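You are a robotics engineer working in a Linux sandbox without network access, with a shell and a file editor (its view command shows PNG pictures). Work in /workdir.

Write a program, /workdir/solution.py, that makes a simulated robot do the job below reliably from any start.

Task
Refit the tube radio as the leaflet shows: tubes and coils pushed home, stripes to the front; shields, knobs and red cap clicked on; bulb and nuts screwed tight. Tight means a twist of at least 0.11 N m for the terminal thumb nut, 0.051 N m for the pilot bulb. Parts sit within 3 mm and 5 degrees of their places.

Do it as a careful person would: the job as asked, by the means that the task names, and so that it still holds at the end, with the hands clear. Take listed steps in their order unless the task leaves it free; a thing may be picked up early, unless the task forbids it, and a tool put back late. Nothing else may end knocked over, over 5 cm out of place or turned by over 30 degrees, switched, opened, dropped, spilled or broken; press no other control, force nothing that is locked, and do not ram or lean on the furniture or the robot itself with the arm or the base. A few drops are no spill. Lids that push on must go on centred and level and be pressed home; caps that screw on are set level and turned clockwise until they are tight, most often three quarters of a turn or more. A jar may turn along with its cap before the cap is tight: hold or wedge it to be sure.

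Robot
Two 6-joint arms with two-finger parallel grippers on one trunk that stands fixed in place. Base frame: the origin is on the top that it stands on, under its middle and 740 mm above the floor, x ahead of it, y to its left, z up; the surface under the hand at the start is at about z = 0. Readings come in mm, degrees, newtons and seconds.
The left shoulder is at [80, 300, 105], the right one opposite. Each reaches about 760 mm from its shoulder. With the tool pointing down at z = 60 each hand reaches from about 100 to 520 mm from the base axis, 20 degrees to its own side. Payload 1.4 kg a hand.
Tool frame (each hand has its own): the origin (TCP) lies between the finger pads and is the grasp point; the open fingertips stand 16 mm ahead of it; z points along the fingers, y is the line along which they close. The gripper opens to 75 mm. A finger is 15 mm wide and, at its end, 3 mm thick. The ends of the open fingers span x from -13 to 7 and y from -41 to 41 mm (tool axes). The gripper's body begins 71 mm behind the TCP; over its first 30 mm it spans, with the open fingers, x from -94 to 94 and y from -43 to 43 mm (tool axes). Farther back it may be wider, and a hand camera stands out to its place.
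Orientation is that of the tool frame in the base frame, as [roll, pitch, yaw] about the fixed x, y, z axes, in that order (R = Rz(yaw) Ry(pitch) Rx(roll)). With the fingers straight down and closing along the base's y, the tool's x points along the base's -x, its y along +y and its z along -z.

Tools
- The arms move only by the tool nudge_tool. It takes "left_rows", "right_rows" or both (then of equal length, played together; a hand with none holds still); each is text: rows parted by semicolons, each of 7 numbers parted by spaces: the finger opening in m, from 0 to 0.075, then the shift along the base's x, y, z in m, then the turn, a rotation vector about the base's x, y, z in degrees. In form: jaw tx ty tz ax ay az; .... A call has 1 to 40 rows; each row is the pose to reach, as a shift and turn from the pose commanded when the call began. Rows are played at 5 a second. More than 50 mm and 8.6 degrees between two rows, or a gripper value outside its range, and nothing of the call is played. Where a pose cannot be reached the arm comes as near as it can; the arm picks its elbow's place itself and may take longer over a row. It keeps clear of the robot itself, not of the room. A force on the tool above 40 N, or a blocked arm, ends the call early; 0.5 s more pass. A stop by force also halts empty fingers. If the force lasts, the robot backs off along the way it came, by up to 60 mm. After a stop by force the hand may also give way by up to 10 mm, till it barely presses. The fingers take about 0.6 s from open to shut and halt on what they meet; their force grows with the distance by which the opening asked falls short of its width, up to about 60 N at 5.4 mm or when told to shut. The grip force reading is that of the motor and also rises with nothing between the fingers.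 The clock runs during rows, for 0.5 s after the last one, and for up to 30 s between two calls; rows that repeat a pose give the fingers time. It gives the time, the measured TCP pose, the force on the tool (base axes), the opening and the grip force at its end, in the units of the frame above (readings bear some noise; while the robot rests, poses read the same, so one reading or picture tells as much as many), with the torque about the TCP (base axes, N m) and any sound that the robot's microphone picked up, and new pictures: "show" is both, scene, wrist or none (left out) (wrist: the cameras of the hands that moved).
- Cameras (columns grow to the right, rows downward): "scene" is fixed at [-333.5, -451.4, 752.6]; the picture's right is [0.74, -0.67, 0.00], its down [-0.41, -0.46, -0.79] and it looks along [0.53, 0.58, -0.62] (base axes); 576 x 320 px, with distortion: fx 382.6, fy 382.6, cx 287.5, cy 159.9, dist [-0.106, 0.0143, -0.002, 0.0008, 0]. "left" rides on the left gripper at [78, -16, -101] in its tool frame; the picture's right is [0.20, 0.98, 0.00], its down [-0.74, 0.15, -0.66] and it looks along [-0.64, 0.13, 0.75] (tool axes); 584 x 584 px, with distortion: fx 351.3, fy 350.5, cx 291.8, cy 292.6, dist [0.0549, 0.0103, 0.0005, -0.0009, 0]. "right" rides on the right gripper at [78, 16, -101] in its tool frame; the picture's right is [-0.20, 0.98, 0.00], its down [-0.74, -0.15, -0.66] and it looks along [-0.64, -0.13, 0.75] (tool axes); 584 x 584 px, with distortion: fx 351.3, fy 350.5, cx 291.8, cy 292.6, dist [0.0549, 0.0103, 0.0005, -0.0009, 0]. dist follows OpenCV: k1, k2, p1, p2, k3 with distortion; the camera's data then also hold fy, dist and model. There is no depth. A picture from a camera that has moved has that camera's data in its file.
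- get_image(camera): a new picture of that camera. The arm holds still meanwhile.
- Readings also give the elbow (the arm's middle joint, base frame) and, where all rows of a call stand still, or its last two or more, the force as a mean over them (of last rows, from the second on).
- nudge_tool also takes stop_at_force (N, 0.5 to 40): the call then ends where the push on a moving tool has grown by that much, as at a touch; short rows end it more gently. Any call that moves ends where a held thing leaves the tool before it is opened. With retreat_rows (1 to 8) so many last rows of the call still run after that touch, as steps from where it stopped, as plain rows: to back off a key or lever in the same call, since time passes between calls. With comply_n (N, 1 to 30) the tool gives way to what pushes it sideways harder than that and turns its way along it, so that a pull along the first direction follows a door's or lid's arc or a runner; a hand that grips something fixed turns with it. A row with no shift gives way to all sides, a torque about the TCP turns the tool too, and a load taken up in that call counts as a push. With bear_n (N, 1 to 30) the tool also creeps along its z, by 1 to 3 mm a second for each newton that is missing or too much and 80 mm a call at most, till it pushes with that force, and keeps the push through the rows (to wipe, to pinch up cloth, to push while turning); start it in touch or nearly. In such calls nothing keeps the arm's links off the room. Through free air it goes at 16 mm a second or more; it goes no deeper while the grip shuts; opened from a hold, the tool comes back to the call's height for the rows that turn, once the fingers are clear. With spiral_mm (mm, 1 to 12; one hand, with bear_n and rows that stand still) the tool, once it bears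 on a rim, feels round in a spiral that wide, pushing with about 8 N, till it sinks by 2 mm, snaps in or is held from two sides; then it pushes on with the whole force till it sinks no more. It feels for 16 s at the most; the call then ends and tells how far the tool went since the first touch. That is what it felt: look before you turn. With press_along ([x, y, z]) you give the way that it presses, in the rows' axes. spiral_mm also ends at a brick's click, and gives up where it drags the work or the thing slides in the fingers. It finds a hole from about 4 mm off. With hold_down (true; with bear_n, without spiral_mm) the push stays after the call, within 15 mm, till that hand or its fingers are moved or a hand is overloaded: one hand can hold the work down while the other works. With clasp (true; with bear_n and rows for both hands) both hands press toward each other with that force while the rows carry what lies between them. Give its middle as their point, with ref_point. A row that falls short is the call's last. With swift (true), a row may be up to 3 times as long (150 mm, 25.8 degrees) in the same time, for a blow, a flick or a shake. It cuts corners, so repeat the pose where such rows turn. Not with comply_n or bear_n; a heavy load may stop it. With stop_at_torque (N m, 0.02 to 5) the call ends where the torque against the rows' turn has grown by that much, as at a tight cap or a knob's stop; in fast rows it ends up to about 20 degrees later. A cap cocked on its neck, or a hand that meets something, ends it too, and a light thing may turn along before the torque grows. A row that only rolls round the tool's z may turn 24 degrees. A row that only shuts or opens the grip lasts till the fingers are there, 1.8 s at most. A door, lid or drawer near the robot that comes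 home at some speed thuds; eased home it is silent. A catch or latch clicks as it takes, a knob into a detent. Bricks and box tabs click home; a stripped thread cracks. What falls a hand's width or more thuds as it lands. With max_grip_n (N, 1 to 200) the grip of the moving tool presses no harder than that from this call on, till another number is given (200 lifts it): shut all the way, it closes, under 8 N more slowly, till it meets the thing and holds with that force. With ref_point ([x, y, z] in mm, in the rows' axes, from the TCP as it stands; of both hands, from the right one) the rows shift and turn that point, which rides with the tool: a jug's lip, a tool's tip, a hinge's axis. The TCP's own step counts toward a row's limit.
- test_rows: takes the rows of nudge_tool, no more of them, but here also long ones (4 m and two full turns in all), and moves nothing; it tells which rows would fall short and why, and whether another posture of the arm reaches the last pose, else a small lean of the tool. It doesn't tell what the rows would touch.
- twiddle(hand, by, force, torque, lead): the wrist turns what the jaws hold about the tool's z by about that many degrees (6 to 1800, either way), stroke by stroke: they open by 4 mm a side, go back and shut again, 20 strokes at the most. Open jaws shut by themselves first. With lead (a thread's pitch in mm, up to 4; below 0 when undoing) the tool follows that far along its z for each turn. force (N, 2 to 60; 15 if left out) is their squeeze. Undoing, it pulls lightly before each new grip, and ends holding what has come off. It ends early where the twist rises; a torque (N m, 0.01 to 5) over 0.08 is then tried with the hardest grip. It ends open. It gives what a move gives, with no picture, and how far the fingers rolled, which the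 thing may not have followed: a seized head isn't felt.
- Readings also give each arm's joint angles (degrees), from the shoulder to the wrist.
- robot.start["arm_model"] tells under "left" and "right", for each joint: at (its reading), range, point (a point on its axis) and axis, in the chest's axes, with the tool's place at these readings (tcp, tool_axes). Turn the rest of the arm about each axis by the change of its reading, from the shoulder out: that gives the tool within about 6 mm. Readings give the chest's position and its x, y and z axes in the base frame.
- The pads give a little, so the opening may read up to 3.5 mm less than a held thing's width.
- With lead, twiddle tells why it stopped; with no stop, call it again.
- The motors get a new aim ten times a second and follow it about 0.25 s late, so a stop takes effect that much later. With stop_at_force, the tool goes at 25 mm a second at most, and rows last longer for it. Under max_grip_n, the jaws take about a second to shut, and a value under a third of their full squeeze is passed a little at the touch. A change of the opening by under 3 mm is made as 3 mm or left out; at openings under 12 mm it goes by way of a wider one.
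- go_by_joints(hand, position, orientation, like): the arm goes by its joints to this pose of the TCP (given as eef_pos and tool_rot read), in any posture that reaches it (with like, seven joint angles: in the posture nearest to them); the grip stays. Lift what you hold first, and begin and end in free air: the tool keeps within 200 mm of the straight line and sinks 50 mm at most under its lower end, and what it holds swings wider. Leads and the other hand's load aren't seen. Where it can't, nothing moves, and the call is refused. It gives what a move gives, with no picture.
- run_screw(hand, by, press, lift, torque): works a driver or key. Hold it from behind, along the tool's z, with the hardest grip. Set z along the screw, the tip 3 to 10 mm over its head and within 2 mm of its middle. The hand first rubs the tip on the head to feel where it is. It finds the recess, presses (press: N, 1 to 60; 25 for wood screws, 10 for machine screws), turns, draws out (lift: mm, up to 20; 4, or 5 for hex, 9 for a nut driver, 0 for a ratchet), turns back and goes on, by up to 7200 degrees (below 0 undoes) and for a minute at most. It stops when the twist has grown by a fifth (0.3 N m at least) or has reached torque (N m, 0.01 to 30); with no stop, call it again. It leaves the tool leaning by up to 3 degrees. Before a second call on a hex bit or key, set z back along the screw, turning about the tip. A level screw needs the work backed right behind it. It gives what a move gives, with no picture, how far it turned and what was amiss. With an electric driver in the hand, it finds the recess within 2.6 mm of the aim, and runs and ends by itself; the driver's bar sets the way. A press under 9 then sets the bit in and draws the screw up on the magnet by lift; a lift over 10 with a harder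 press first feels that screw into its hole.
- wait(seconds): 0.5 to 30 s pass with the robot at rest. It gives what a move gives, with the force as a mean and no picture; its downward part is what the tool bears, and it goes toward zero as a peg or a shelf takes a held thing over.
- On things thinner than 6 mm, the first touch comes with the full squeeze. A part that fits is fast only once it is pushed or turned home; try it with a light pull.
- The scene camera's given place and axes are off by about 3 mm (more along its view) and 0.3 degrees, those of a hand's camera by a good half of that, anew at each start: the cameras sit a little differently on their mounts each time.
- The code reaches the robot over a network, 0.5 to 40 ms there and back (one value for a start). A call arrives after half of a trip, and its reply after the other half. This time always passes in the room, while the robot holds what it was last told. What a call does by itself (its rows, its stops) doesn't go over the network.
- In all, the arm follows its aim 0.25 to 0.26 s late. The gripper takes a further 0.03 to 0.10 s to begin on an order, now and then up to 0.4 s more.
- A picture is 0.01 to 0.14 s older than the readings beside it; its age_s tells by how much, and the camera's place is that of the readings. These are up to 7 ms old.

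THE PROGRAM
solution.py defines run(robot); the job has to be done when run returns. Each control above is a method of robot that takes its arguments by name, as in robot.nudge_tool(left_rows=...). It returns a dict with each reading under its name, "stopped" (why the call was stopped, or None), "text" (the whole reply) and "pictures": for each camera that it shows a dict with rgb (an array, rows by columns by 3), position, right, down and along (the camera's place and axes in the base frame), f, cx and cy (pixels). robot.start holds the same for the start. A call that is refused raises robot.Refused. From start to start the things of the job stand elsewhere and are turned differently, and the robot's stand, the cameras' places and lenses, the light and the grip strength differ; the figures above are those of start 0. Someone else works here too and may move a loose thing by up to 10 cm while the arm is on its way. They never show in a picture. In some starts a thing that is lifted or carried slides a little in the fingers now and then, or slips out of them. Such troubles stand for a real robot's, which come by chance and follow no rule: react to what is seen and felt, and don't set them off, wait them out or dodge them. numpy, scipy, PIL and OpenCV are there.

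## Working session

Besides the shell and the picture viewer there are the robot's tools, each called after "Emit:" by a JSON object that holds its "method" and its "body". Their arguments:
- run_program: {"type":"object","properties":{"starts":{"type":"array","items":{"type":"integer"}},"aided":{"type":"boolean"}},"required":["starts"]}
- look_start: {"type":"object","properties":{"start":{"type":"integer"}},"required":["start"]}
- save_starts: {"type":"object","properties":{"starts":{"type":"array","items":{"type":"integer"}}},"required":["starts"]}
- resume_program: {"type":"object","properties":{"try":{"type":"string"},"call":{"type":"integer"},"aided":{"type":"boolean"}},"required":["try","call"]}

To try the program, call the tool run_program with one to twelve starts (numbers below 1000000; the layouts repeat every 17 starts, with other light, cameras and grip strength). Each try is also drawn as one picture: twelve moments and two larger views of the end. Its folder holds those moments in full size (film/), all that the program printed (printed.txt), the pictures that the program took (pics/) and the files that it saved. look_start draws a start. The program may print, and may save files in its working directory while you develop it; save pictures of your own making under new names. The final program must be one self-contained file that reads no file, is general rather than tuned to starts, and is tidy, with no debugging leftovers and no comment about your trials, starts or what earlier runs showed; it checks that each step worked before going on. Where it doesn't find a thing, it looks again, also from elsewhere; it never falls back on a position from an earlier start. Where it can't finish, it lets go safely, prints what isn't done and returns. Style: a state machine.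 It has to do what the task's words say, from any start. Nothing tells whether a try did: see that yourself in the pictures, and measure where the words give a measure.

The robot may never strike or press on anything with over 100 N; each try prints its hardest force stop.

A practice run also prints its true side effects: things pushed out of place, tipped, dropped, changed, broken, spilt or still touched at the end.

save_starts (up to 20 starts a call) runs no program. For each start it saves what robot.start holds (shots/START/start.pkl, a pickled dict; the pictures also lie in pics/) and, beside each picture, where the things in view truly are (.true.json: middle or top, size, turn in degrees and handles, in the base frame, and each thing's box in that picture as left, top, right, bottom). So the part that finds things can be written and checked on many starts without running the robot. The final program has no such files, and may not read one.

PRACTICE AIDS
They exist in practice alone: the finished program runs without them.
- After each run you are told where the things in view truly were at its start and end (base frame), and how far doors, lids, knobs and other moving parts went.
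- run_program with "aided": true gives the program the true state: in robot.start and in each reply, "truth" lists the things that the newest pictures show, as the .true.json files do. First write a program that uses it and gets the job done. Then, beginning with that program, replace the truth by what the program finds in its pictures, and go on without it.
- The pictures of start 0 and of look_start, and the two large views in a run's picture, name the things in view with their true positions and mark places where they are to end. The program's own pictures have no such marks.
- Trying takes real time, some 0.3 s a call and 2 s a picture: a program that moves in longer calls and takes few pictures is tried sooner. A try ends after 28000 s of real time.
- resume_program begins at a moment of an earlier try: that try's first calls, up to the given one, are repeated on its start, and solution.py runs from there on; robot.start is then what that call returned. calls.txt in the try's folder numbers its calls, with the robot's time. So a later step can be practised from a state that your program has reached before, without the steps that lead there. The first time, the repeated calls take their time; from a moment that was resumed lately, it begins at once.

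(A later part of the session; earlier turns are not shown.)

```bash
cd /workdir; cat src/60_arm.py src/70_planning.py
```

```text
# -------------------------------------------------------------------------------------- arms

class Trouble(Exception):
    """A step did not work out."""


class NoWay(Trouble):
    """An arm has no free way to its goal, and has not moved."""


def eased(count):
    """Shares of a move, row by row, for a move of so many rows at full speed."""
    speeds = np.r_[0.35, 0.7, np.ones(max(0, int(np.ceil(count - 2.3)))), 0.75, 0.4, 0.1, 0]
    speeds = speeds if count > 1 else np.array([0.6, 0.4])
    return np.cumsum(speeds) / speeds.sum()


def line(start, end, speed):
    """The rows of a straight move at about so many mm a second."""
    twist = twist_between(start, end)
    count = int(max(length(twist[:3]) * 5 / speed, length(twist[3:]) / 4)) + 2
    return [twisted(start, twist * np.sin(angle) ** 2) for angle in np.linspace(0, np.pi / 2, count + 1)[1:]]


class Arm:
    """Moves one hand in true coordinates and keeps track of the pose that was commanded."""
    BACKLASH = 0.11
    RAISED = np.array([-20.0, -4, -8, 0])  # shoulder, elbow, wrist and lean, clear of the table
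    DETOURS = np.pad([(-7, 0), (0, -10), (-15, 0), (-5, -20), (-28, 3), (-12, -32)], ((0, 0), (1, 3)))

    def __init__(self, robot, hand):
        self.robot, self.hand = robot, hand
        self.side = np.sign(SHOULDER[hand][1])
        self.swing, self.heard = 0.0, ''
        self.note(robot.start)
        self.aim, self.aim_weight, self.jaw = self.read_pose, 10, min(self.width, 75.0)
        camera = camera_pose(robot.start['pictures'][hand])
        self.model = Calibration(hand, inverse(self.read_pose) @ camera)
        self.trim, self.gains = np.zeros(3), np.ones(3)
        self.load, self.parked = np.zeros((0, 4)), self.raised(self.joints)

    def note(self, reply):
        def reading(name):
            return np.array(reply[f'{self.hand}_{name}'])
        self.reply = reply
        self.heard += reply.get('heard') or ''
        axes = Rotation.from_euler('xyz', reading('tool_rot'), degrees=True).as_matrix()
        self.read_pose = pose(reading('eef_pos'), axes)
        self.force, self.torque = reading('ft_force'), reading('ft_torque')
        self.width = float(reading('width'))
        self.joints = backward(self.hand, self.read_pose)
        self.joints[0] += np.clip(self.swing - self.joints[0], -self.BACKLASH, self.BACKLASH)
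        self.swing = self.joints[0]

    @property
    def tool(self):
        return self.model.tool(self.joints)

    # What the arm would touch.

    def spheres(self, joints, hand):
        tool, links = self.model.links(joints)
        limbs = [moved_spheres(links[i], spheres) for i, spheres in LINK_SPHERES.items()]
        return np.concatenate([moved_spheres(tool, hand), *limbs], -2)

    def leeway(self, joints, hand):
        """About how much nearer to itself the robot would let the hand come."""
        tool, origins, frames = chain(self.hand, joints)
        spheres = moved_spheres(tool, hand)
        local = (spheres[..., :3] - origins[1][..., None, :]) @ frames[1]
        share = np.clip(local[..., 2:] / LINKS[1, 2], 0, 1)
        upper = length(local - share * LINKS[1] - (1 - share) * (17, 0, 0))
        upper -= hand[:, 3] + np.where(hand[:, 0] > 60, 32, 45)
        return np.minimum(clearance(spheres, keep_out(self.hand)), upper.min(-1))

    def room(self, joints, blocks, jaw, load=np.zeros((0, 4))):
        """Clearance from the blocks, leeway toward the robot, and height over the table."""
        hand = hand_spheres(self.hand, round(jaw))
        spheres = self.spheres(joints, np.r_[hand, load])
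        height = (spheres[..., 2] - spheres[..., 3]).min(-1)
        return np.stack([clearance(spheres, blocks), self.leeway(joints, hand), height], -1)

    def blocks(self):
        """The room that the arm takes when it is parked."""
        limbs = self.spheres(self.parked, self.load)
        return [Block(self.model.tool(self.parked), (-100, -62, -215), (102, 62, 16)),
                *(column(pose(sphere[:3]), sphere[3], -sphere[3], sphere[3]) for sphere in limbs)]

    def raised(self, joints):
        return np.r_[joints[0], self.RAISED, joints[5]]

    def route(self, goal, blocks):
        """A short way through the air to the goal, as joint waypoints."""
        if joint_room(goal) < -1:
            raise NoWay('the pose is out of reach')
        ends = np.array([self.joints, goal])
        jaw = self.width if len(self.load) else max(self.jaw, self.width)
        rooms = self.room(ends, blocks, jaw, self.load) - (2, 6, 2)
        tips = forward(self.hand, ends)[:, :3, 3]

        def free(joints):
            away = length(forward(self.hand, joints)[:, None, :3, 3] - tips)
            wanted = np.min(rooms + away[..., None] * (0.1, 0.1, 0.2), 1)
            return np.all(self.room(joints, blocks, jaw, self.load) >= np.minimum(wanted, (16, 12, 52)), -1)

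        @lru_cache(None)
        def passable(a, b):
            count = 3 + int(np.max(np.abs(nodes[a] - nodes[b]) / [2, 2, 2, 3, 3, 6]))
            return free(np.linspace(nodes[a], nodes[b], count)).all()

        scatter = np.random.default_rng(0).normal((0, -12, -5, 0, 0, 0), (10, 14, 16, 20, 12, 15), (120, 6))
        nodes = np.r_[ends, [self.raised(end) for end in ends],
                      (np.r_[self.DETOURS, scatter][:, None] + ends).reshape(-1, 6)]
        nodes[2:] = np.clip(nodes[2:], JOINT_LOW + 2, JOINT_HIGH - 2)
        nodes = nodes[free(nodes)][:60]
        costs = np.max(np.abs(nodes[:, None] - nodes) * [1, 1.5, 1.5, 1, 1, 0.6], -1)
        costs += length(nodes[:, None] - nodes) / 4 + 10
        refusals = 0
        while refusals < 6:
            before = dijkstra(costs, indices=0, return_predecessors=True)[1]
            if before[1] < 0:
                break
            way = [1]
            while way[0]:
                way.insert(0, before[way[0]])
            blocked = next((leg for leg in zip(way, way[1:]) if not passable(*leg)), None)
            if blocked is None:
                leg = self.refused_leg(nodes[way])
                if leg is None:
                    return nodes[way[1:]]
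                blocked, refusals = (way[leg], way[leg + 1]), refusals + 1
            costs[blocked] = np.inf
        raise NoWay('there is no free way for the arm')

    def refused_leg(self, waypoints):
        """The first leg of a way on which the robot says that it would fall short."""
        count = 40 // (len(waypoints) - 1)
        path = np.concatenate([np.linspace(a, b, count + 1)[1:] for a, b in zip(waypoints, waypoints[1:])])
        short = self.falls_short(forward(self.hand, path)) & (np.abs(path - self.joints).max(1) > 3)
        return np.argmax(short) // count if short.any() else None

    def falls_short(self, aims, jaw=None):
        """Which of these commanded poses the robot says it would not reach."""
        text = self.robot.test_rows(**self.rows(aims, jaw))['text']
        rows = ''.join(re.findall(r'fall short: row ([\d, ]+)', text))
        return np.isin(np.arange(len(aims)) + 1, [int(row) for row in re.findall(r'\d+', rows)])

    def would_refuse(self, aims, jaw):
        """The same for commanded poses that the arm would come to through the air."""
        first = backward(self.hand, aims[0])
        way = [self.joints, self.raised(self.joints), self.raised(first), first]
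        path = np.concatenate([np.linspace(a, b, 10)[1:] for a, b in zip(way, way[1:])])
        return self.falls_short([*forward(self.hand, path), *aims], jaw)[len(path):]

    # Moves.

    def rows(self, aims, jaw=None):
        rows = twist_between(self.aim, np.array(aims)) / [1000, 1000, 1000, 1, 1, 1]
        for before, turn in zip(rows[:, 3:], rows[1:, 3:]):
            turn -= 360 * unit(turn) * (length(turn - before) > 180)
        text = ';'.join(' '.join(f'{v:.5f}' for v in ((jaw or self.jaw) / 1000, *row)) for row in rows)
        return {self.hand + '_rows': text}

    def send(self, aims, **options):
        """Play commanded poses as far as they are in reach; gives the reason if the robot stopped."""
        for first in range(0, len(aims), 40):
            batch = aims[first:first + 40]
            reached = len(np.trim_zeros(~self.falls_short(batch), 'b'))
            played = batch[:reached] or [self.aim]
            self.note(self.robot.nudge_tool(**self.rows(played), **options))
            self.aim = played[-1]
            if self.reply['stopped'] or 'out of reach' in self.reply['text']:
                self.aim, self.aim_weight = self.read_pose, 0
                return self.reply['stopped'] or ''
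            if reached < len(batch):
                break
        return ''

    def play(self, aims, **options):
        reason = self.send(aims, **options)
        if reason:
            raise Trouble(reason)

    def hang_free(self):
        """A stop leaves the commanded pose in doubt; readings in free air tell it again."""
        self.aim_weight += 1
        self.aim = twisted(self.aim, twist_between(self.aim, self.read_pose) / self.aim_weight)

    def travel(self, goal, blocks):
        """Go through free air to these joint angles."""
        limits = (40, 8.4) if len(self.load) else (50, 13)
        aims, here = [], backward(self.hand, self.aim)
        for end in self.route(goal, blocks):
            path = np.linspace(here, end, 40)
            poses = forward(self.hand, path)
            steps = length(twist_between(poses[:-1], poses[1:]).reshape(-1, 2, 3))
            rows = np.r_[0, np.cumsum(np.max(steps / limits, -1) + 1e-9)]
            shares = np.interp(eased(rows[-1]), rows / rows[-1], np.linspace(0, 1, 40))
            aims += list(forward(self.hand, here + np.outer(shares, end - here)))
            here = end
        self.trim = np.zeros(3)
        self.play(aims, swift=not len(self.load))
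        self.hang_free()
        if length((self.aim - aims[-1])[:3, 3]) > 25:
            raise Trouble('the arm fell short of its goal')

    def aim_for(self, tool, force=(0, 0, 0), point=None):
        """The command under which the soft arm stands at this pose and exerts this force."""
        joints = self.model.joints(shifted(tool, self.trim))
        if not np.isfinite(joints).all():
            raise Trouble('the pose is out of reach')
        point = tool[:3, 3] if point is None else point
        return forward(self.hand, joints + joint_torques(self.hand, joints, force, point) / STIFFNESS)

    def lifted(self, height):
        """The tool's pose this much higher; leaning a little, or lower, where the joints need it."""
        across = ring(1, 0, self.joints[0] + 90)
        tools = np.array([twisted(self.tool, np.r_[share * height * UP, lean * across])
                          for share in (1, 0.8, 0.6, 0.3, 0) for lean in (0, 3, -3, 6, -6, 10, -10)])
        return tools[np.argmax(joint_room(self.model.joints(shifted(tools, self.trim))) > 0)]

    def glide(self, tool, speed=60, force=(0, 0, 0), point=None):
        self.play(line(self.aim, self.aim_for(tool, force, point), speed))

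    def settle(self, tool, point=(0, 0, 0), within=0.7, tries=6):
        """Come down on a pose the same way till the lag of a point on the hand is trimmed out."""
        run_up = ring(3, 13, self.joints[0] + 90)
        for attempt in range(tries):
            above, aim = self.aim_for(shifted(tool, run_up)), self.aim_for(tool)
            way = line(self.aim, above, 90) + [above] + line(above, aim, 30)
            self.play(line(self.aim, aim, 30) if self.falls_short(way[:40]).any() else way)
            miss = placed(tool, point) - placed(self.tool, point)
            if length(miss * [1, 1, 0.3]) < within or length(miss) > 25:
                break
            self.trim = np.clip(self.trim + miss / (1 + attempt / 3), (-10, -10, -5), (10, 10, 16))
        return miss

    def set_jaw(self, opening, **options):
        self.jaw = float(np.clip(opening, 0, 75))
        self.send([self.aim] * 2, **options)

    # Looking.

    def look(self):
        self.send([self.aim], show='wrist')
        return View(self.reply['pictures'][self.hand], self.model, self.joints, self.width, self.gains)

    def outlooks(self, target, distances, ray=(0, -0.28, 1)):
        """Joint angles that put the target on a ray of the camera, and the camera's places."""
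        pitch, lean, roll = np.mgrid[-66:11:11, -48:49:12, -108:109:18].reshape(3, -1)
        swing = rot(2, heading(target - SHOULDER[self.hand]))
        axes = swing @ rot(1, pitch) @ rot(0, lean) @ rot(2, roll) @ FINGERS_DOWN
        seen = placed(self.model.mount(), np.outer(distances, unit(np.array(ray, float))))
        tools = np.concatenate([pose(target - axes @ point, axes) for point in seen])
        joints = self.model.joints(tools)
        good = joint_room(joints) > 1
        return joints[good], (tools[good] @ self.model.mount())[:, :3, 3]
# ---------------------------------------------------------------------------------- planning
# A hold is the pose of the tool in a part's frame. Costs are tables over arm, spin about the
# part's axis and hold; they are infinite where the hand cannot be.

PITCHES = np.r_[-150:-90:20, -90:-60:15, -60:61:6, 75:91:15, 110:171:20]
SIDE_PITCHES = np.r_[-120:-59:12, 60:121:12]
STRETCHED = -28.0  # the elbow's angle from which little reach is left
REGRIP = 7.0  # the cost of setting a part down and taking it anew


@lru_cache(None)
def holds(kind):
    """All holds, and the cost of their grips; the dear ones only serve to free a part."""
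    grips = [(*grip, PITCHES, rank / 4) for rank, grip in enumerate(kind.grips)]
    grips += [(height, 4, SIDE_PITCHES, REGRIP) for height in kind.side_grips]
    tools = [pose(height * UP, rot(1, -pitches) @ FINGERS_DOWN) @ pose(-depth * UP)
             for height, depth, pitches, _ in grips]
    costs = [np.full(len(pitches), cost) for *_, pitches, cost in grips]
    return SPINS[:, None] @ np.concatenate(tools), np.concatenate(costs)


def hovering(tool, top):
    """The tool lifted till its fingers are clear of a part's top."""
    return shifted(tool, np.maximum(top - tool[..., 2, 3] + 30, 32)[..., None] * UP)


def shortfall(value, wanted, scale):
    return (np.maximum(wanted - value, 0) / scale) ** 2


def access_costs(arm, tools, top, opening, blocks, slack=0.0):
    """The cost of coming straight down to each tool pose; slack eases what counts as too tight."""
    spheres = hand_spheres(arm.hand, round(opening))
    height = (tools[..., 2, :3] @ spheres[:, :3].T - spheres[:, 3]).min(-1) + tools[..., 2, 3]
    slant = np.abs(tools[..., 2, 1])
    costs = np.where((height + slack > 0.5) & (slant < 0.45 + slack), shortfall(height, 3, 2) + 25 * slant ** 2, np.inf)
    for stage in (hovering(tools, top), tools):
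        open_ = np.isfinite(costs)
        joints = arm.model.joints(stage[open_])
        margin, room = joint_room(joints), np.full((len(joints), 3), -np.inf)
        reached = margin > max(2 - slack, 0)
        room[reached] = arm.room(joints[reached], blocks, opening)
        gap, leeway, _ = room.T
        unease = shortfall(margin, 12, 7) + shortfall(gap, 11, 4) + shortfall(leeway, 20, 7)
        unease += shortfall(joints[:, 2], STRETCHED, 9)
        costs[open_] += np.where((gap + slack > 1.5) & (leeway + slack > -12), unease, np.inf)
    return costs


def fastening_costs(arm, kind, home, hold):
    """Screws need the tool in line; a push needs a stiff posture, and a stripe must show."""
    if kind.twist:
        return np.where(angle_between(hold[..., :3, 2], -UP) < 5, 0, np.inf)
    lever = length((hold @ (-44, 0, -200, 1))[..., :2])
    costs = (lever / 70) ** 2 + (np.nan_to_num(flex(arm.hand, home @ hold, home[:3, 3])) / 0.2) ** 2
    blind = np.abs(heading(-hold @ (78, 0, -101, 1)))
    return costs + bool(kind.stripe) * shortfall(-blind, -25, 14)


@dataclass
class Move:
    cost: float
    arm: Arm
    hold: np.ndarray
    opening: float
    goal: np.ndarray
    to_socket: bool


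class Planner:
    """Finds the next move of a part: to its socket, or to a place where a new grip helps.

    Its frames are the part's present one, the socket and any free places; each has a table.
    """
    # For parts in tight spots: slack, turn of the hand from square, added opening, cost.
    SQUEEZES = ((2, 0, -4, 4), (4, 0, -7, 12), *((1, sign * turn, turn * 0.6, 3 + turn / 8)
                                                 for turn in (14, 28, 42) for sign in (-1, 1)))

    def __init__(self, bench, part, home, shunned, regrip):
        """shunned: tool poses at which something went wrong."""
        self.bench, self.part, self.kind = bench, part, part.kind
        self.shunned, self.regrip = shunned, regrip
        self.holds, self.grip_costs = holds(self.kind)
        self.blocks = {arm: bench.blocks(arm, part) for arm in bench.arms}
        self.fastening = np.array([fastening_costs(arm, self.kind, home, self.holds) for arm in bench.arms])
        self.frames = [part.frame, home]
        self.tables = [self.costs(part.frame), self.costs(home, self.kind.rise)]
        self.squeezes = np.zeros((*self.fastening.shape, 4))
        if not (self.kind.pins or part.step):
            self.fastening = np.minimum(self.fastening, REGRIP + np.min(self.costs(home) + self.fastening))
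        self.fastening[..., self.grip_costs >= REGRIP] = np.inf

    def tools(self, frame, turn=0.0):
        tools = frame @ self.holds
        return pose(tools[..., :3, 3], rot(2, turn) @ tools[..., :3, :3])

    def costs(self, frame, rise=0.0, squeeze=(0, 0, 0, 0)):
        slack, turn, wider, extra = squeeze
        top, tools = self.kind.extent(frame)[1] + rise, self.tools(frame, turn)
        extra = extra + self.grip_costs
        for tool in self.shunned:
            alike = np.sum(tools[..., :3, :3] * tool[:3, :3], (-1, -2)) > 2.8
            extra = extra + 5 * alike * (length(tools[..., :3, 3] - tool[:3, 3]) < 50)
        opening = min(self.kind.opening + wider, 75)
        if turn:
            fingers = moved_spheres(tools, hand_spheres('left', round(opening)))
            extra = np.where(clearance(fingers, [self.part.block()]) > 2, extra, np.inf)
        return np.array([access_costs(arm, tools, top, opening, blocks, slack) + extra
                         for arm, blocks in self.blocks.items()], np.float32)

    def add_squeezes(self):
        for squeeze in self.SQUEEZES:
            if self.part.lying or not squeeze[1]:
                costs = self.costs(self.part.frame, 0, squeeze)
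                self.squeezes[costs < self.tables[0]] = squeeze
                self.tables[0] = np.minimum(self.tables[0], costs)

    def add_stations(self):
        """Free places on the table, each with the ways in which the part may rest there."""
        spots = np.mgrid[80:520:20, -640:641:20, 25:26].reshape(3, -1).T.astype(float)
        room = np.minimum(gaps_at(spots, self.bench.blocks(None, self.part), 100.0),
                          gaps_at(spots, stand_blocks(self.bench.stand) + self.bench.walls, 200.0) - 30)
        reach = [length((spots - shoulder)[:, :2]) for shoulder in SHOULDER.values()]
        awkward = [np.abs(distance - 330) / 8 for distance in (*reach, np.max(reach, 0))]
        upright, lying, _ = self.kind.rests
        rests = [upright] if self.kind is not BULB else []
        if self.part.frame[2, 2] < 0.7:
            rests += list(SPINS[::4] @ lying)
        for unease in awkward * 3:
            best = np.argmax(room - unease - 1000 * (room < self.kind.height / 2 + 15))
            if room[best] >= self.kind.height / 2 + 15:
                self.frames += [pose(spots[best] * [1, 1, 0]) @ rest for rest in rests]
                self.tables += [self.costs(frame) + shortfall(room[best], 100, 50)
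                                for frame in self.frames[len(self.tables):]]
                room[length(spots - spots[best]) < 110] = 0

    def turns(self, costs):
        """The costs for each turn of a striped part about its axis; others need only the best."""
        if self.kind.stripe:
            return np.array([np.roll(costs, -turn, 1) for turn in range(len(SPINS))])
        return costs.min(1, keepdims=True)[None]

    def look_ahead(self):
        """For each hold: the least cost to the end, and the frame and turn to go to first."""
        ahead = self.fastening if self.part.step else self.turns(self.tables[1] + self.fastening)[0]
        target, turn = np.full(ahead.shape, int(not self.part.step)), np.zeros(ahead.shape, int)
        for index in list(range(2, len(self.frames))) * 3:
            there = self.turns(self.tables[index])
            through = there + self.regrip + (there + ahead).min((1, 2, 3), keepdims=True)
            least = through.min(0)
            better = least < ahead
            target[better], turn[better], ahead[better] = index, through[:, better].argmin(0), least[better]
        return [np.broadcast_to(table, self.fastening.shape) for table in (ahead, target, turn)]

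    def cheapest(self, ahead, target, turn):
        """The least cost to the end, and the table entries at which its first move begins and ends."""
        total = self.tables[0] + ahead
        arm, spin, hold = best = np.unravel_index(np.argmin(total), total.shape)
        if self.kind.stripe or self.part.step:
            spin = (spin + turn[best]) % len(SPINS)
        else:
            spin = np.argmin(self.tables[target[best]][arm, :, hold])
        return total.min(), (0, *best), (target[best], arm, spin, hold)

    def hand_at(self, entry):
        """The arm, tool pose and opening that a table entry stands for."""
        _, turn, wider, _ = self.squeezes[entry[1:]] * (entry[0] == 0)
        tool = self.tools(self.frames[entry[0]], turn)[entry[2:]]
        return self.bench.arms[entry[1]], tool, min(self.kind.opening + wider, 75)

    def objection(self, entry):
        """The added cost if the robot would not take the hand there, close by, or push from there."""
        (arm, tool, opening), frame = self.hand_at(entry), self.frames[entry[0]]
        hover = hovering(tool, self.kind.extent(frame)[1] + self.kind.rise * (entry[0] == 1))
        push = -25 * UP * bool(entry[0] == 1 or self.part.step) * (not self.kind.twist)
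        self.bench.park(self.bench.other(arm))
        aims = [arm.aim_for(near) for near in (hover, tool, *shifted(tool, ring(5, 0, np.arange(0, 360, 90))))]
        refused = arm.would_refuse([*aims, arm.aim_for(tool, push, frame[:3, 3])], opening)
        return np.inf if refused[:2].any() else refused[2:] @ (3, 3, 3, 3, 6)

    def next_move(self):
        """The first move of the cheapest way to the socket; None if there is no way."""
        good = np.min(self.tables[1] + self.fastening) + self.regrip * (1 + (self.kind is BULB))
        resorts = [self.add_squeezes] + [self.add_stations] * (not self.part.step)
        objections, outlook = {}, self.look_ahead()
        while len(objections) < 400:
            cost, first, last = self.cheapest(*outlook)
            if resorts and not cost < good:
                resorts.pop(0)()
                outlook = self.look_ahead()
            elif not np.isfinite(cost):
                break
            elif first in objections and last in objections:
                arm, tool, opening = self.hand_at(first)
                goal = self.frames[last[0]] @ SPINS[last[2] - first[2]]
                return Move(cost, arm, inverse(self.part.frame) @ tool, opening, goal, last[0] < 2)
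            else:
                entry = last if first in objections else first
                objections[entry] = self.objection(entry)
                self.tables[entry[0]][entry[1:]] += objections[entry]
                if entry[0] and objections[entry]:
                    outlook = self.look_ahead()
        return self.end_to_end(outlook[0]) if self.part.lying and self.kind.length < 72 else None

    def end_to_end(self, ahead):
        """The last resort for a short part: it is taken by its ends and laid on a free place."""
        kind, start, moves = self.kind, self.part.frame, []
        top, opening = kind.extent(start)[1], min(kind.length + 9, 75)
        depths = pose(np.outer((min(kind.radius - 18, -3), -10), UP))
        ends = SPINS[:, None] @ pose(kind.middle, rot(0, np.array([-90, 90]))) @ depths[:, None, None]
        ends = ends.reshape(-1, 4, 4)
        goals = self.frames @ max(SPINS, key=lambda spin: (kind.rests[1] @ spin)[2, :3] @ start[2, :3])
        onward = [[np.min(self.turns(table) + ahead) if index > 1 else np.inf]
                  for index, table in enumerate(self.tables)]
        for arm, blocks in self.blocks.items():
            costs = access_costs(arm, goals[:, None] @ ends, top, opening, blocks) + onward
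            costs += access_costs(arm, start @ ends, top, opening, blocks, 3)
            moves += [Move(cost.min(), arm, hold, opening, goals[np.argmin(cost)], False)
                      for hold, cost in zip(ends, costs.T) if np.isfinite(cost.min())]
        for move in sorted(moves, key=lambda move: move.cost):
            tool = start @ move.hold
            self.bench.park(self.bench.other(move.arm))
            if not move.arm.would_refuse([move.arm.aim_for(near) for near in (hovering(tool, top), tool)], opening).any():
                return move
        return None
```

```bash
cd /workdir; awk 'length>120 {print FILENAME": "FNR": "$0}' src/*.py; cat src/10_geometry.py src/20_kinematics.py src/25_contours.py src/35_room.py
```

```text
src/44_finding.py: 162:     return match_edges(views[-1:], lambda *_: sides, frame, np.r_[0, 0, 0, 2 * frame[:3, 2]][:, None], (3, 2)).frame, True
src/65_bench.py: 230:         matches = [match_part(part.kind, shifted(home, height * UP), [view], on_table(0.4, 0, 2, 0.5), (5, 3, 2), blocks)
src/70_planning.py: 223:             if not move.arm.would_refuse([move.arm.aim_for(near) for near in (hovering(tool, top), tool)], opening).any():
# ---------------------------------------------------------------------------------- geometry

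UP = np.array([0.0, 0.0, 1.0])


def rot(axis, angle):
    """Turns about the coordinate axis 0, 1 or 2; angle may be an array."""
    angle = np.radians(angle)
    i, j = (axis + 1) % 3, (axis + 2) % 3
    out = np.zeros(np.shape(angle) + (3, 3))
    out[..., axis, axis] = 1
    out[..., i, i] = out[..., j, j] = np.cos(angle)
    out[..., j, i] = np.sin(angle)
    out[..., i, j] = -out[..., j, i]
    return out


def from_rotvec(vector):
    return Rotation.from_rotvec(np.array(vector, float), degrees=True).as_matrix()


def to_rotvec(matrix):
    return Rotation.from_matrix(matrix).as_rotvec(degrees=True)


def pose(place=(0, 0, 0), axes=np.eye(3)):
    place = np.asarray(place, float)
    out = np.zeros(np.broadcast_shapes(place.shape[:-1], axes.shape[:-2]) + (4, 4))
    out[..., :3, :3], out[..., :3, 3], out[..., 3, 3] = axes, place, 1
    return out


def turned(axes, vector):
    return np.einsum('...ij,...j->...i', axes, vector)


def inverse(frame):
    axes = np.swapaxes(frame[..., :3, :3], -1, -2)
    return pose(-turned(axes, frame[..., :3, 3]), axes)


def placed(frame, points):
    """Points given in one frame, expressed in its parent."""
    return np.asarray(points, float) @ frame[:3, :3].T + frame[:3, 3]


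def shifted(frame, shift):
    return pose(frame[..., :3, 3] + shift, frame[..., :3, :3])


def twisted(frame, twist):
    """The frame shifted by twist[:3] and turned on the spot by twist[3:]."""
    return pose(frame[:3, 3] + twist[:3], from_rotvec(twist[3:]) @ frame[:3, :3])


def twist_between(start, end):
    turn = to_rotvec(end[..., :3, :3] @ np.swapaxes(start[..., :3, :3], -1, -2))
    return np.concatenate([end[..., :3, 3] - start[..., :3, 3], turn], -1)


def length(vector):
    return np.linalg.norm(vector, axis=-1)


def unit(vector):
    return vector / np.maximum(length(vector), 1e-9)[..., None]


def heading(vector):
    return np.degrees(np.arctan2(vector[..., 1], vector[..., 0]))


def wrapped(angle):
    return (angle + 180) % 360 - 180


def angle_between(a, b):
    return np.degrees(np.arccos(np.clip(np.sum(a * b, -1), -1, 1)))


def ring(radius, height, angles):
    angles = np.radians(angles)
    return np.stack(np.broadcast_arrays(radius * np.cos(angles), radius * np.sin(angles),
                                        height), -1).astype(float)


SPINS = pose(axes=rot(2, np.arange(0, 360, 10)))
# -------------------------------------------------------------------------------- kinematics

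SHOULDER = {'left': np.array([60.0, 300.0, 105.0]), 'right': np.array([60.0, -300.0, 105.0])}
JOINT_AXES = (2, 1, 1, 1, 0, 2)
LINKS = np.array([[20, 0, 0], [0, 0, 264], [245, 0, 60], [0, 0, -74], [0, 0, 0],
                  [-44, 0, -166.3]])
LINK_MASSES = ((1, 1.47, (0, 0, 132)), (2, 0.98, (125, 0, 54)), (3, 0.47, (55, 0, -55)),
               (4, 0.4, (0, 0, -5)), (5, 0.7, (-15, 0, -75)))
JOINT_LOW = np.array([-145.0, -84, -53, -174, -84, -114])
JOINT_HIGH = np.array([145.0, 114, 81, -4.5, 84, 114])
STIFFNESS = np.radians([80.0, 80, 80, 10, 10, 10])  # N m per degree
SAG = (0.03, 0.05, 0.35, 0.7)  # degrees per N m that the middle joints' readings miss
FINGERS_DOWN = np.diag([-1.0, 1.0, -1.0])


def chain(hand, joints):
    """The pose of the TCP, and each link's origin and axes, for joint angles (..., 6)."""
    axes, place, origins, frames = np.eye(3), SHOULDER[hand], [], []
    for i, axis in enumerate(JOINT_AXES):
        axes = axes @ rot(axis, joints[..., i])
        origins.append(np.broadcast_to(place, axes.shape[:-1]))
        frames.append(axes)
        place = place + axes @ LINKS[i]
    return pose(place, axes @ FINGERS_DOWN), origins, frames


def forward(hand, joints):
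    return chain(hand, joints)[0]


def backward(hand, tool):
    """Joint angles for tool poses, elbow up; NaN where a pose is too far off."""
    axes = tool[..., :3, :3]
    wrist = tool[..., :3, 3] + axes @ LINKS[5] - SHOULDER[hand]
    swing = heading(wrist)
    rest = rot(2, -swing) @ axes @ FINGERS_DOWN
    lean = np.degrees(np.arcsin(np.clip(-rest[..., 1, 2], -1, 1)))
    pitch = np.arctan2(rest[..., 0, 2], rest[..., 2, 2])
    roll = np.degrees(np.arctan2(rest[..., 1, 0], rest[..., 1, 1]))
    out = length(wrist[..., :2]) + 74 * np.sin(pitch) - 20
    up = wrist[..., 2] + 74 * np.cos(pitch)
    upper, fore, span = LINKS[1, 2], length(LINKS[2]), np.hypot(out, up)
    span = np.where((span > 30) & (span < upper + fore - 0.5), span, np.nan)
    at_shoulder = np.arccos((upper ** 2 + span ** 2 - fore ** 2) / (2 * upper * span))
    at_elbow = np.arccos((upper ** 2 + fore ** 2 - span ** 2) / (2 * upper * fore))
    shoulder = np.degrees(np.arctan2(out, up) - at_shoulder)
    elbow = 180 - np.degrees(at_elbow + np.arctan2(LINKS[2, 0], LINKS[2, 2]))
    return np.stack([swing, shoulder, elbow, np.degrees(pitch) - shoulder - elbow, lean, roll], -1)


def joint_room(joints):
    """Degrees left to the nearest joint limit; negative beyond one or out of reach."""
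    return np.nan_to_num(np.minimum(joints - JOINT_LOW, JOINT_HIGH - joints).min(-1), nan=-99)


def joint_torques(hand, joints, force, point):
    """Torques (N m) about the joints from a force that acts at a point of the hand."""
    _, origins, frames = chain(hand, joints)
    return np.stack([np.sum(frames[i][..., axis] * np.cross(point - origins[i], force), -1) / 1000
                     for i, axis in enumerate(JOINT_AXES)], -1)


def flex(hand, tool, point):
    """How far, in mm per N, the readings overrun a point of the hand that pushes down."""
    levers = joint_torques(hand, backward(hand, tool), UP, point)
    return 1000 * levers[..., 1:5] ** 2 @ np.radians(SAG)


def weight_torques(hand, joints):
    _, origins, frames = chain(hand, joints)
    out = np.zeros(np.shape(joints))
    for link, mass, centre in LINK_MASSES:
        at = origins[link] + frames[link] @ centre
        for i in range(1, link + 1):
            lever, axis = at - origins[i], frames[i][..., JOINT_AXES[i]]
            out[..., i] += 0.00981 * mass * (axis[..., 1] * lever[..., 0]
                                             - axis[..., 0] * lever[..., 1])
    return out


class Calibration:
    """Where a hand and its camera truly are, given the joint readings.

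    The values are: shift (3) and tilt (2) of the arm's foot, joint offsets (6), sag per
    N m of weight (4) and play (4) of the middle joints, and the camera's twist on its mount (6).
    """
    EXPECTED = np.r_[np.zeros(11), SAG, np.full(4, 0.06), np.zeros(6)]
    SPREAD = np.r_[25, 25, 8, 0.6, 1.2, 3, 1, 1, 3, 3, 3, 0.02, 0.04, 0.15, 0.25,
                   np.full(4, 0.08), 1.2, 1.2, 1.2, 0.12, 0.12, 0.12]
    NOISE = np.diag([0.3, 0.3, 0.2, 0.07, 0.07, 0.07]) ** 2

    def __init__(self, hand, given_mount):
        self.hand, self.given_mount = hand, given_mount
        self.values = self.EXPECTED.copy()
        self.covariance = np.diag(self.SPREAD ** 2)
        self.sightings = []

    def foot(self, values):
        axes = from_rotvec([values[3], values[4], 0])
        return pose(values[:3] + SHOULDER[self.hand] - axes @ SHOULDER[self.hand], axes)

    def bend(self, joints, values):
        load = weight_torques(self.hand, joints)
        return (values[5:11] + np.r_[0, values[11:15], 0] * load
                + np.r_[0, values[15:19], 0] * np.tanh(load / 0.05))

    def tool(self, joints, values=None):
        values = self.values if values is None else values
        return self.foot(values) @ forward(self.hand, joints + self.bend(joints, values))

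    def links(self, joints):
        """The true poses of the tool and of each link."""
        tool, origins, frames = chain(self.hand, joints + self.bend(joints, self.values))
        foot = self.foot(self.values)
        return foot @ tool, [foot @ pose(*link) for link in zip(origins, frames)]

    def mount(self, values=None):
        return twisted(self.given_mount, (self.values if values is None else values)[19:])

    def joints(self, tool):
        """The readings at which the hand truly has these poses."""
        true = backward(self.hand, inverse(self.foot(self.values)) @ tool)
        return true - self.bend(true - self.values[5:11], self.values)

    def sensitivity(self, joints):
        """The camera's poses at these readings and their change with each value."""
        def camera(values):
            return self.tool(joints, values) @ self.mount(values)
        now = camera(self.values)
        steps = np.eye(len(self.values)) * 1e-3
        return now, np.stack([twist_between(now, camera(self.values + s)) for s in steps], -1) * 1e3

    def doubt(self, joints):
        """Covariance of the camera's pose at these readings."""
        change = self.sensitivity(joints)[1]
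        return change @ self.covariance @ np.swapaxes(change, -1, -2) + self.NOISE

    def learn(self, joints, camera, covariance):
        """Take in one more measured camera pose."""
        whiten = np.linalg.inv(np.linalg.cholesky(covariance + self.NOISE))
        self.sightings.append((joints, camera, whiten))
        joints, cameras, whiten = (np.array(column) for column in zip(*self.sightings))
        for step in range(3):
            now, change = self.sensitivity(joints)
            miss, change = turned(whiten, twist_between(now, cameras)), whiten @ change
            robust = step > 0 or len(joints) > 6
            weight = 1 / (1 + robust * np.sum(miss ** 2, -1) / 30)
            normal = np.einsum('n,nij,nik->jk', weight, change, change) + np.diag(self.SPREAD ** -2)
            pull = (np.einsum('n,nij,ni->j', weight, change, miss)
                    + (self.EXPECTED - self.values) / self.SPREAD ** 2)
            self.covariance = np.linalg.inv(normal)
            self.values = self.values + self.covariance @ pull
# ---------------------------------------------------------------------------------- contours
# A contour is a tuple of arrays: points, tangents, outward directions, and the colour classes
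# on their inner and outer side.

TABLE_GREEN = np.array([100.0, 135.0, 110.0])
# Ranges of hue, saturation and brightness once the table has its usual green. They may overlap.
COLOURS = {'table': ((118, 160), (0.17, 0.4), (42, 230)),
           'wood': ((31, 48), (0.33, 0.55), (68, 999)),
           'red': ((-18, 16), (0.42, 1), (50, 999)),
           'yellow': ((35, 62), (0.56, 1), (60, 999)),
           'blue': ((200, 290), (0.2, 1), (35, 999)),
           'brown': ((-15, 35), (0.2, 0.8), (20, 130)),
           'brass': ((38, 90), (0.52, 1), (35, 999)),
           'copper': ((-60, 29), (0.2, 1), (45, 999)),
           'dark': ((-60, 300), (0, 1), (0, 66)),
           'grey': ((-60, 300), (0, 0.165), (45, 999)),
           'pale': ((-60, 118), (0, 0.3), (80, 999)),
           'white': ((-60, 300), (0, 0.2), (140, 999))}


@lru_cache(None)
def bits(names):
    return sum(1 << [*COLOURS, 'any'].index(name) for name in names.split())


def circle(radius, height, inner, outer, count, centre=(0, 0)):
    angles = np.arange(count) * 360 / count
    return (ring(radius, height, angles) + (*centre, 0), ring(1, 0, angles + 90), ring(1, 0, angles),
            np.full(count, bits(inner)), np.full(count, bits(outer)))


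def stroke(start, end, outward, inner, outer, count):
    along = np.subtract(end, start)
    return (start + np.outer((np.arange(count) + 1) / (count + 1), along), np.tile(along, (count, 1)),
            np.tile(outward, (count, 1)), np.full(count, bits(inner)), np.full(count, bits(outer)))


def joined(contours):
    return tuple(np.concatenate(column) for column in zip(*contours))


def only(contour, keep):
    return tuple(column[keep] for column in contour)
# --------------------------------------------------------------------------------- obstacles

ROOMY = 25.0  # a clearance beyond which nothing is gained


class Block:
    """A box between two corners of a frame, its upright edges rounded."""

    def __init__(self, frame, low, high, rounding=0.0):
        self.frame = frame @ pose(np.add(low, high) / 2)
        self.half, self.rounding = np.subtract(high, low) / 2, rounding
        self.span = np.abs(self.frame[:3, :3]) @ self.half

    def distance(self, points):
        def corner(a, b):
            return np.hypot(np.maximum(a, 0), np.maximum(b, 0)) + np.minimum(np.maximum(a, b), 0)
        local = np.abs((points - self.frame[:3, 3]) @ self.frame[:3, :3]) - self.half
        x, y, z = np.moveaxis(local, -1, 0)
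        return corner(corner(x + self.rounding, y + self.rounding) - self.rounding, z)


def column(frame, radius, low, high):
    return Block(frame, (-radius, -radius, low), (radius, radius, high), radius)


def clearance(spheres, blocks, enough=ROOMY):
    """The least gap to the blocks for each set of spheres (..., spheres, x y z radius)."""
    flat = spheres.reshape(-1, 4)
    gaps = np.full(len(flat), enough)
    low, high = (flat[:, :3].T - flat[:, 3] - enough).copy(), (flat[:, :3].T + flat[:, 3] + enough).copy()
    lowest, highest = low.min(1, initial=np.inf), high.max(1, initial=-np.inf)
    for block in blocks:
        first, last = block.frame[:3, 3] - block.span, block.frame[:3, 3] + block.span
        if (lowest < last).all() and (highest > first).all():
            near = np.flatnonzero(((low < last[:, None]) & (high > first[:, None])).all(0))
            gaps[near] = np.minimum(gaps[near], block.distance(flat[near, :3]) - flat[near, 3])
    return gaps.reshape(spheres.shape[:-1]).min(-1)


def gaps_at(points, blocks, enough=ROOMY):
    return clearance(np.insert(points, 3, 0, -1)[..., None, :], blocks, enough)


def moved_spheres(frames, spheres):
    spheres = np.asarray(spheres, float)
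    centres = spheres[:, :3] @ np.swapaxes(frames[..., :3, :3], -1, -2) + frames[..., None, :3, 3]
    return np.concatenate([centres, np.broadcast_to(spheres[:, 3:], centres.shape[:-1] + (1,))], -1)


def finger_section(depth):
    """Back edge, front edge and thickness of a finger at some z of the tool."""
    return np.interp(depth, [-52, -38, -22, 15.5], [-92, -60, -40, -7]), 7.0, 6.9 - depth / 4


@lru_cache(None)
def hand_spheres(hand, jaw):
    spheres = []
    for depth in (13.8, 9, 3, -4, -13, -24, -37, -53):
        back, front, thick = finger_section(depth)
        count = 2 + int((front - back - thick) / max(14, 1.1 * thick))
        spheres += [(x, side * (jaw + thick) / 2, depth, thick / 2) for side in (-1, 1)
                    for x in np.linspace(back + thick / 2, front - thick / 2 + 0.5, count)]
    spheres += [(x, y, -80, 17) for x in (-82, -56, -30, -4) for y in (-30, 0, 30)]
    spheres += [(-44, 0, z, 35) for z in (-110, -145, -180)] + [(-82, 0, -104, 19)]
    camera = np.array([83, -17.5 if hand == 'left' else 17.5, -107, 18])
    spheres += [camera, *np.linspace((-15, 0, -122, 13), camera * [1, 1, 1, 0.6], 5)[1:4]]
    return np.array(spheres, float)


LINK_SPHERES = {1: [(0, 0, z, 38) for z in (120, 170, 215, 264)],
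                2: [(x, 0, 58, 38) for x in (55, 105, 155, 200, 245)],
                3: [(48, 0, -28, 36), (68, 0, -74, 38)]}


def stand_blocks(frame):
    """The mast of the fixed camera and the feet of the arms."""
    blocks = [column(frame, 51, 0, 52), Block(frame, (-36, -36, 0), (36, 36, 80)),
              column(frame, 28, 0, 115), column(frame @ pose((0, 0, 90), rot(1, -21)), 26, 0, 600)]
    for foot in frame @ pose([shoulder * (1, 1, 0) for shoulder in SHOULDER.values()]):
        blocks += [column(foot, 56, 0, 140), Block(foot, (-42, -106, 0), (42, 106, 18))]
    return blocks


@lru_cache(None)
def keep_out(hand):
    """Roughly where the robot will not take a hand, going by its own readings."""
    blocks = [column(pose(), 60, 0, 92), column(pose((0, 0, 90), rot(1, -21)), 38, 0, 600)]
    for name, shoulder in SHOULDER.items():
        foot, more = pose(shoulder * (1, 1, 0)), 20 * (name != hand)
        half = np.array([39, 116, 59]) + more
        blocks += [column(foot, 54 + more, 0, 105 + 2 * more), Block(foot, -half, half)]
    return blocks


def chassis_blocks(frame):
    blocks = [Block(frame, (-107, -180, -PLATE_HEIGHT), (103, 180, 0)),
              Block(frame, (38, -163, 0), (94, -87, 57))]
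    for kind, place in STEPS:
        if kind.post:
            blocks.append(column(frame @ pose((*place, 0)), kind.post, 0, kind.entry))
    return blocks


def unknown_blocks(chassis):
    """The room to keep out of before the things on the table are known."""
    return [Block(pose(), (-200, -1100, 0), (900, 1100, 100)), Block(pose(), (480, -1100, 0), (900, 1100, 180)),
            Block(chassis, (-600, 190, 0), (600, 1400, 75)), Block(chassis, (-600, -1400, 0), (600, -190, 75))]
```

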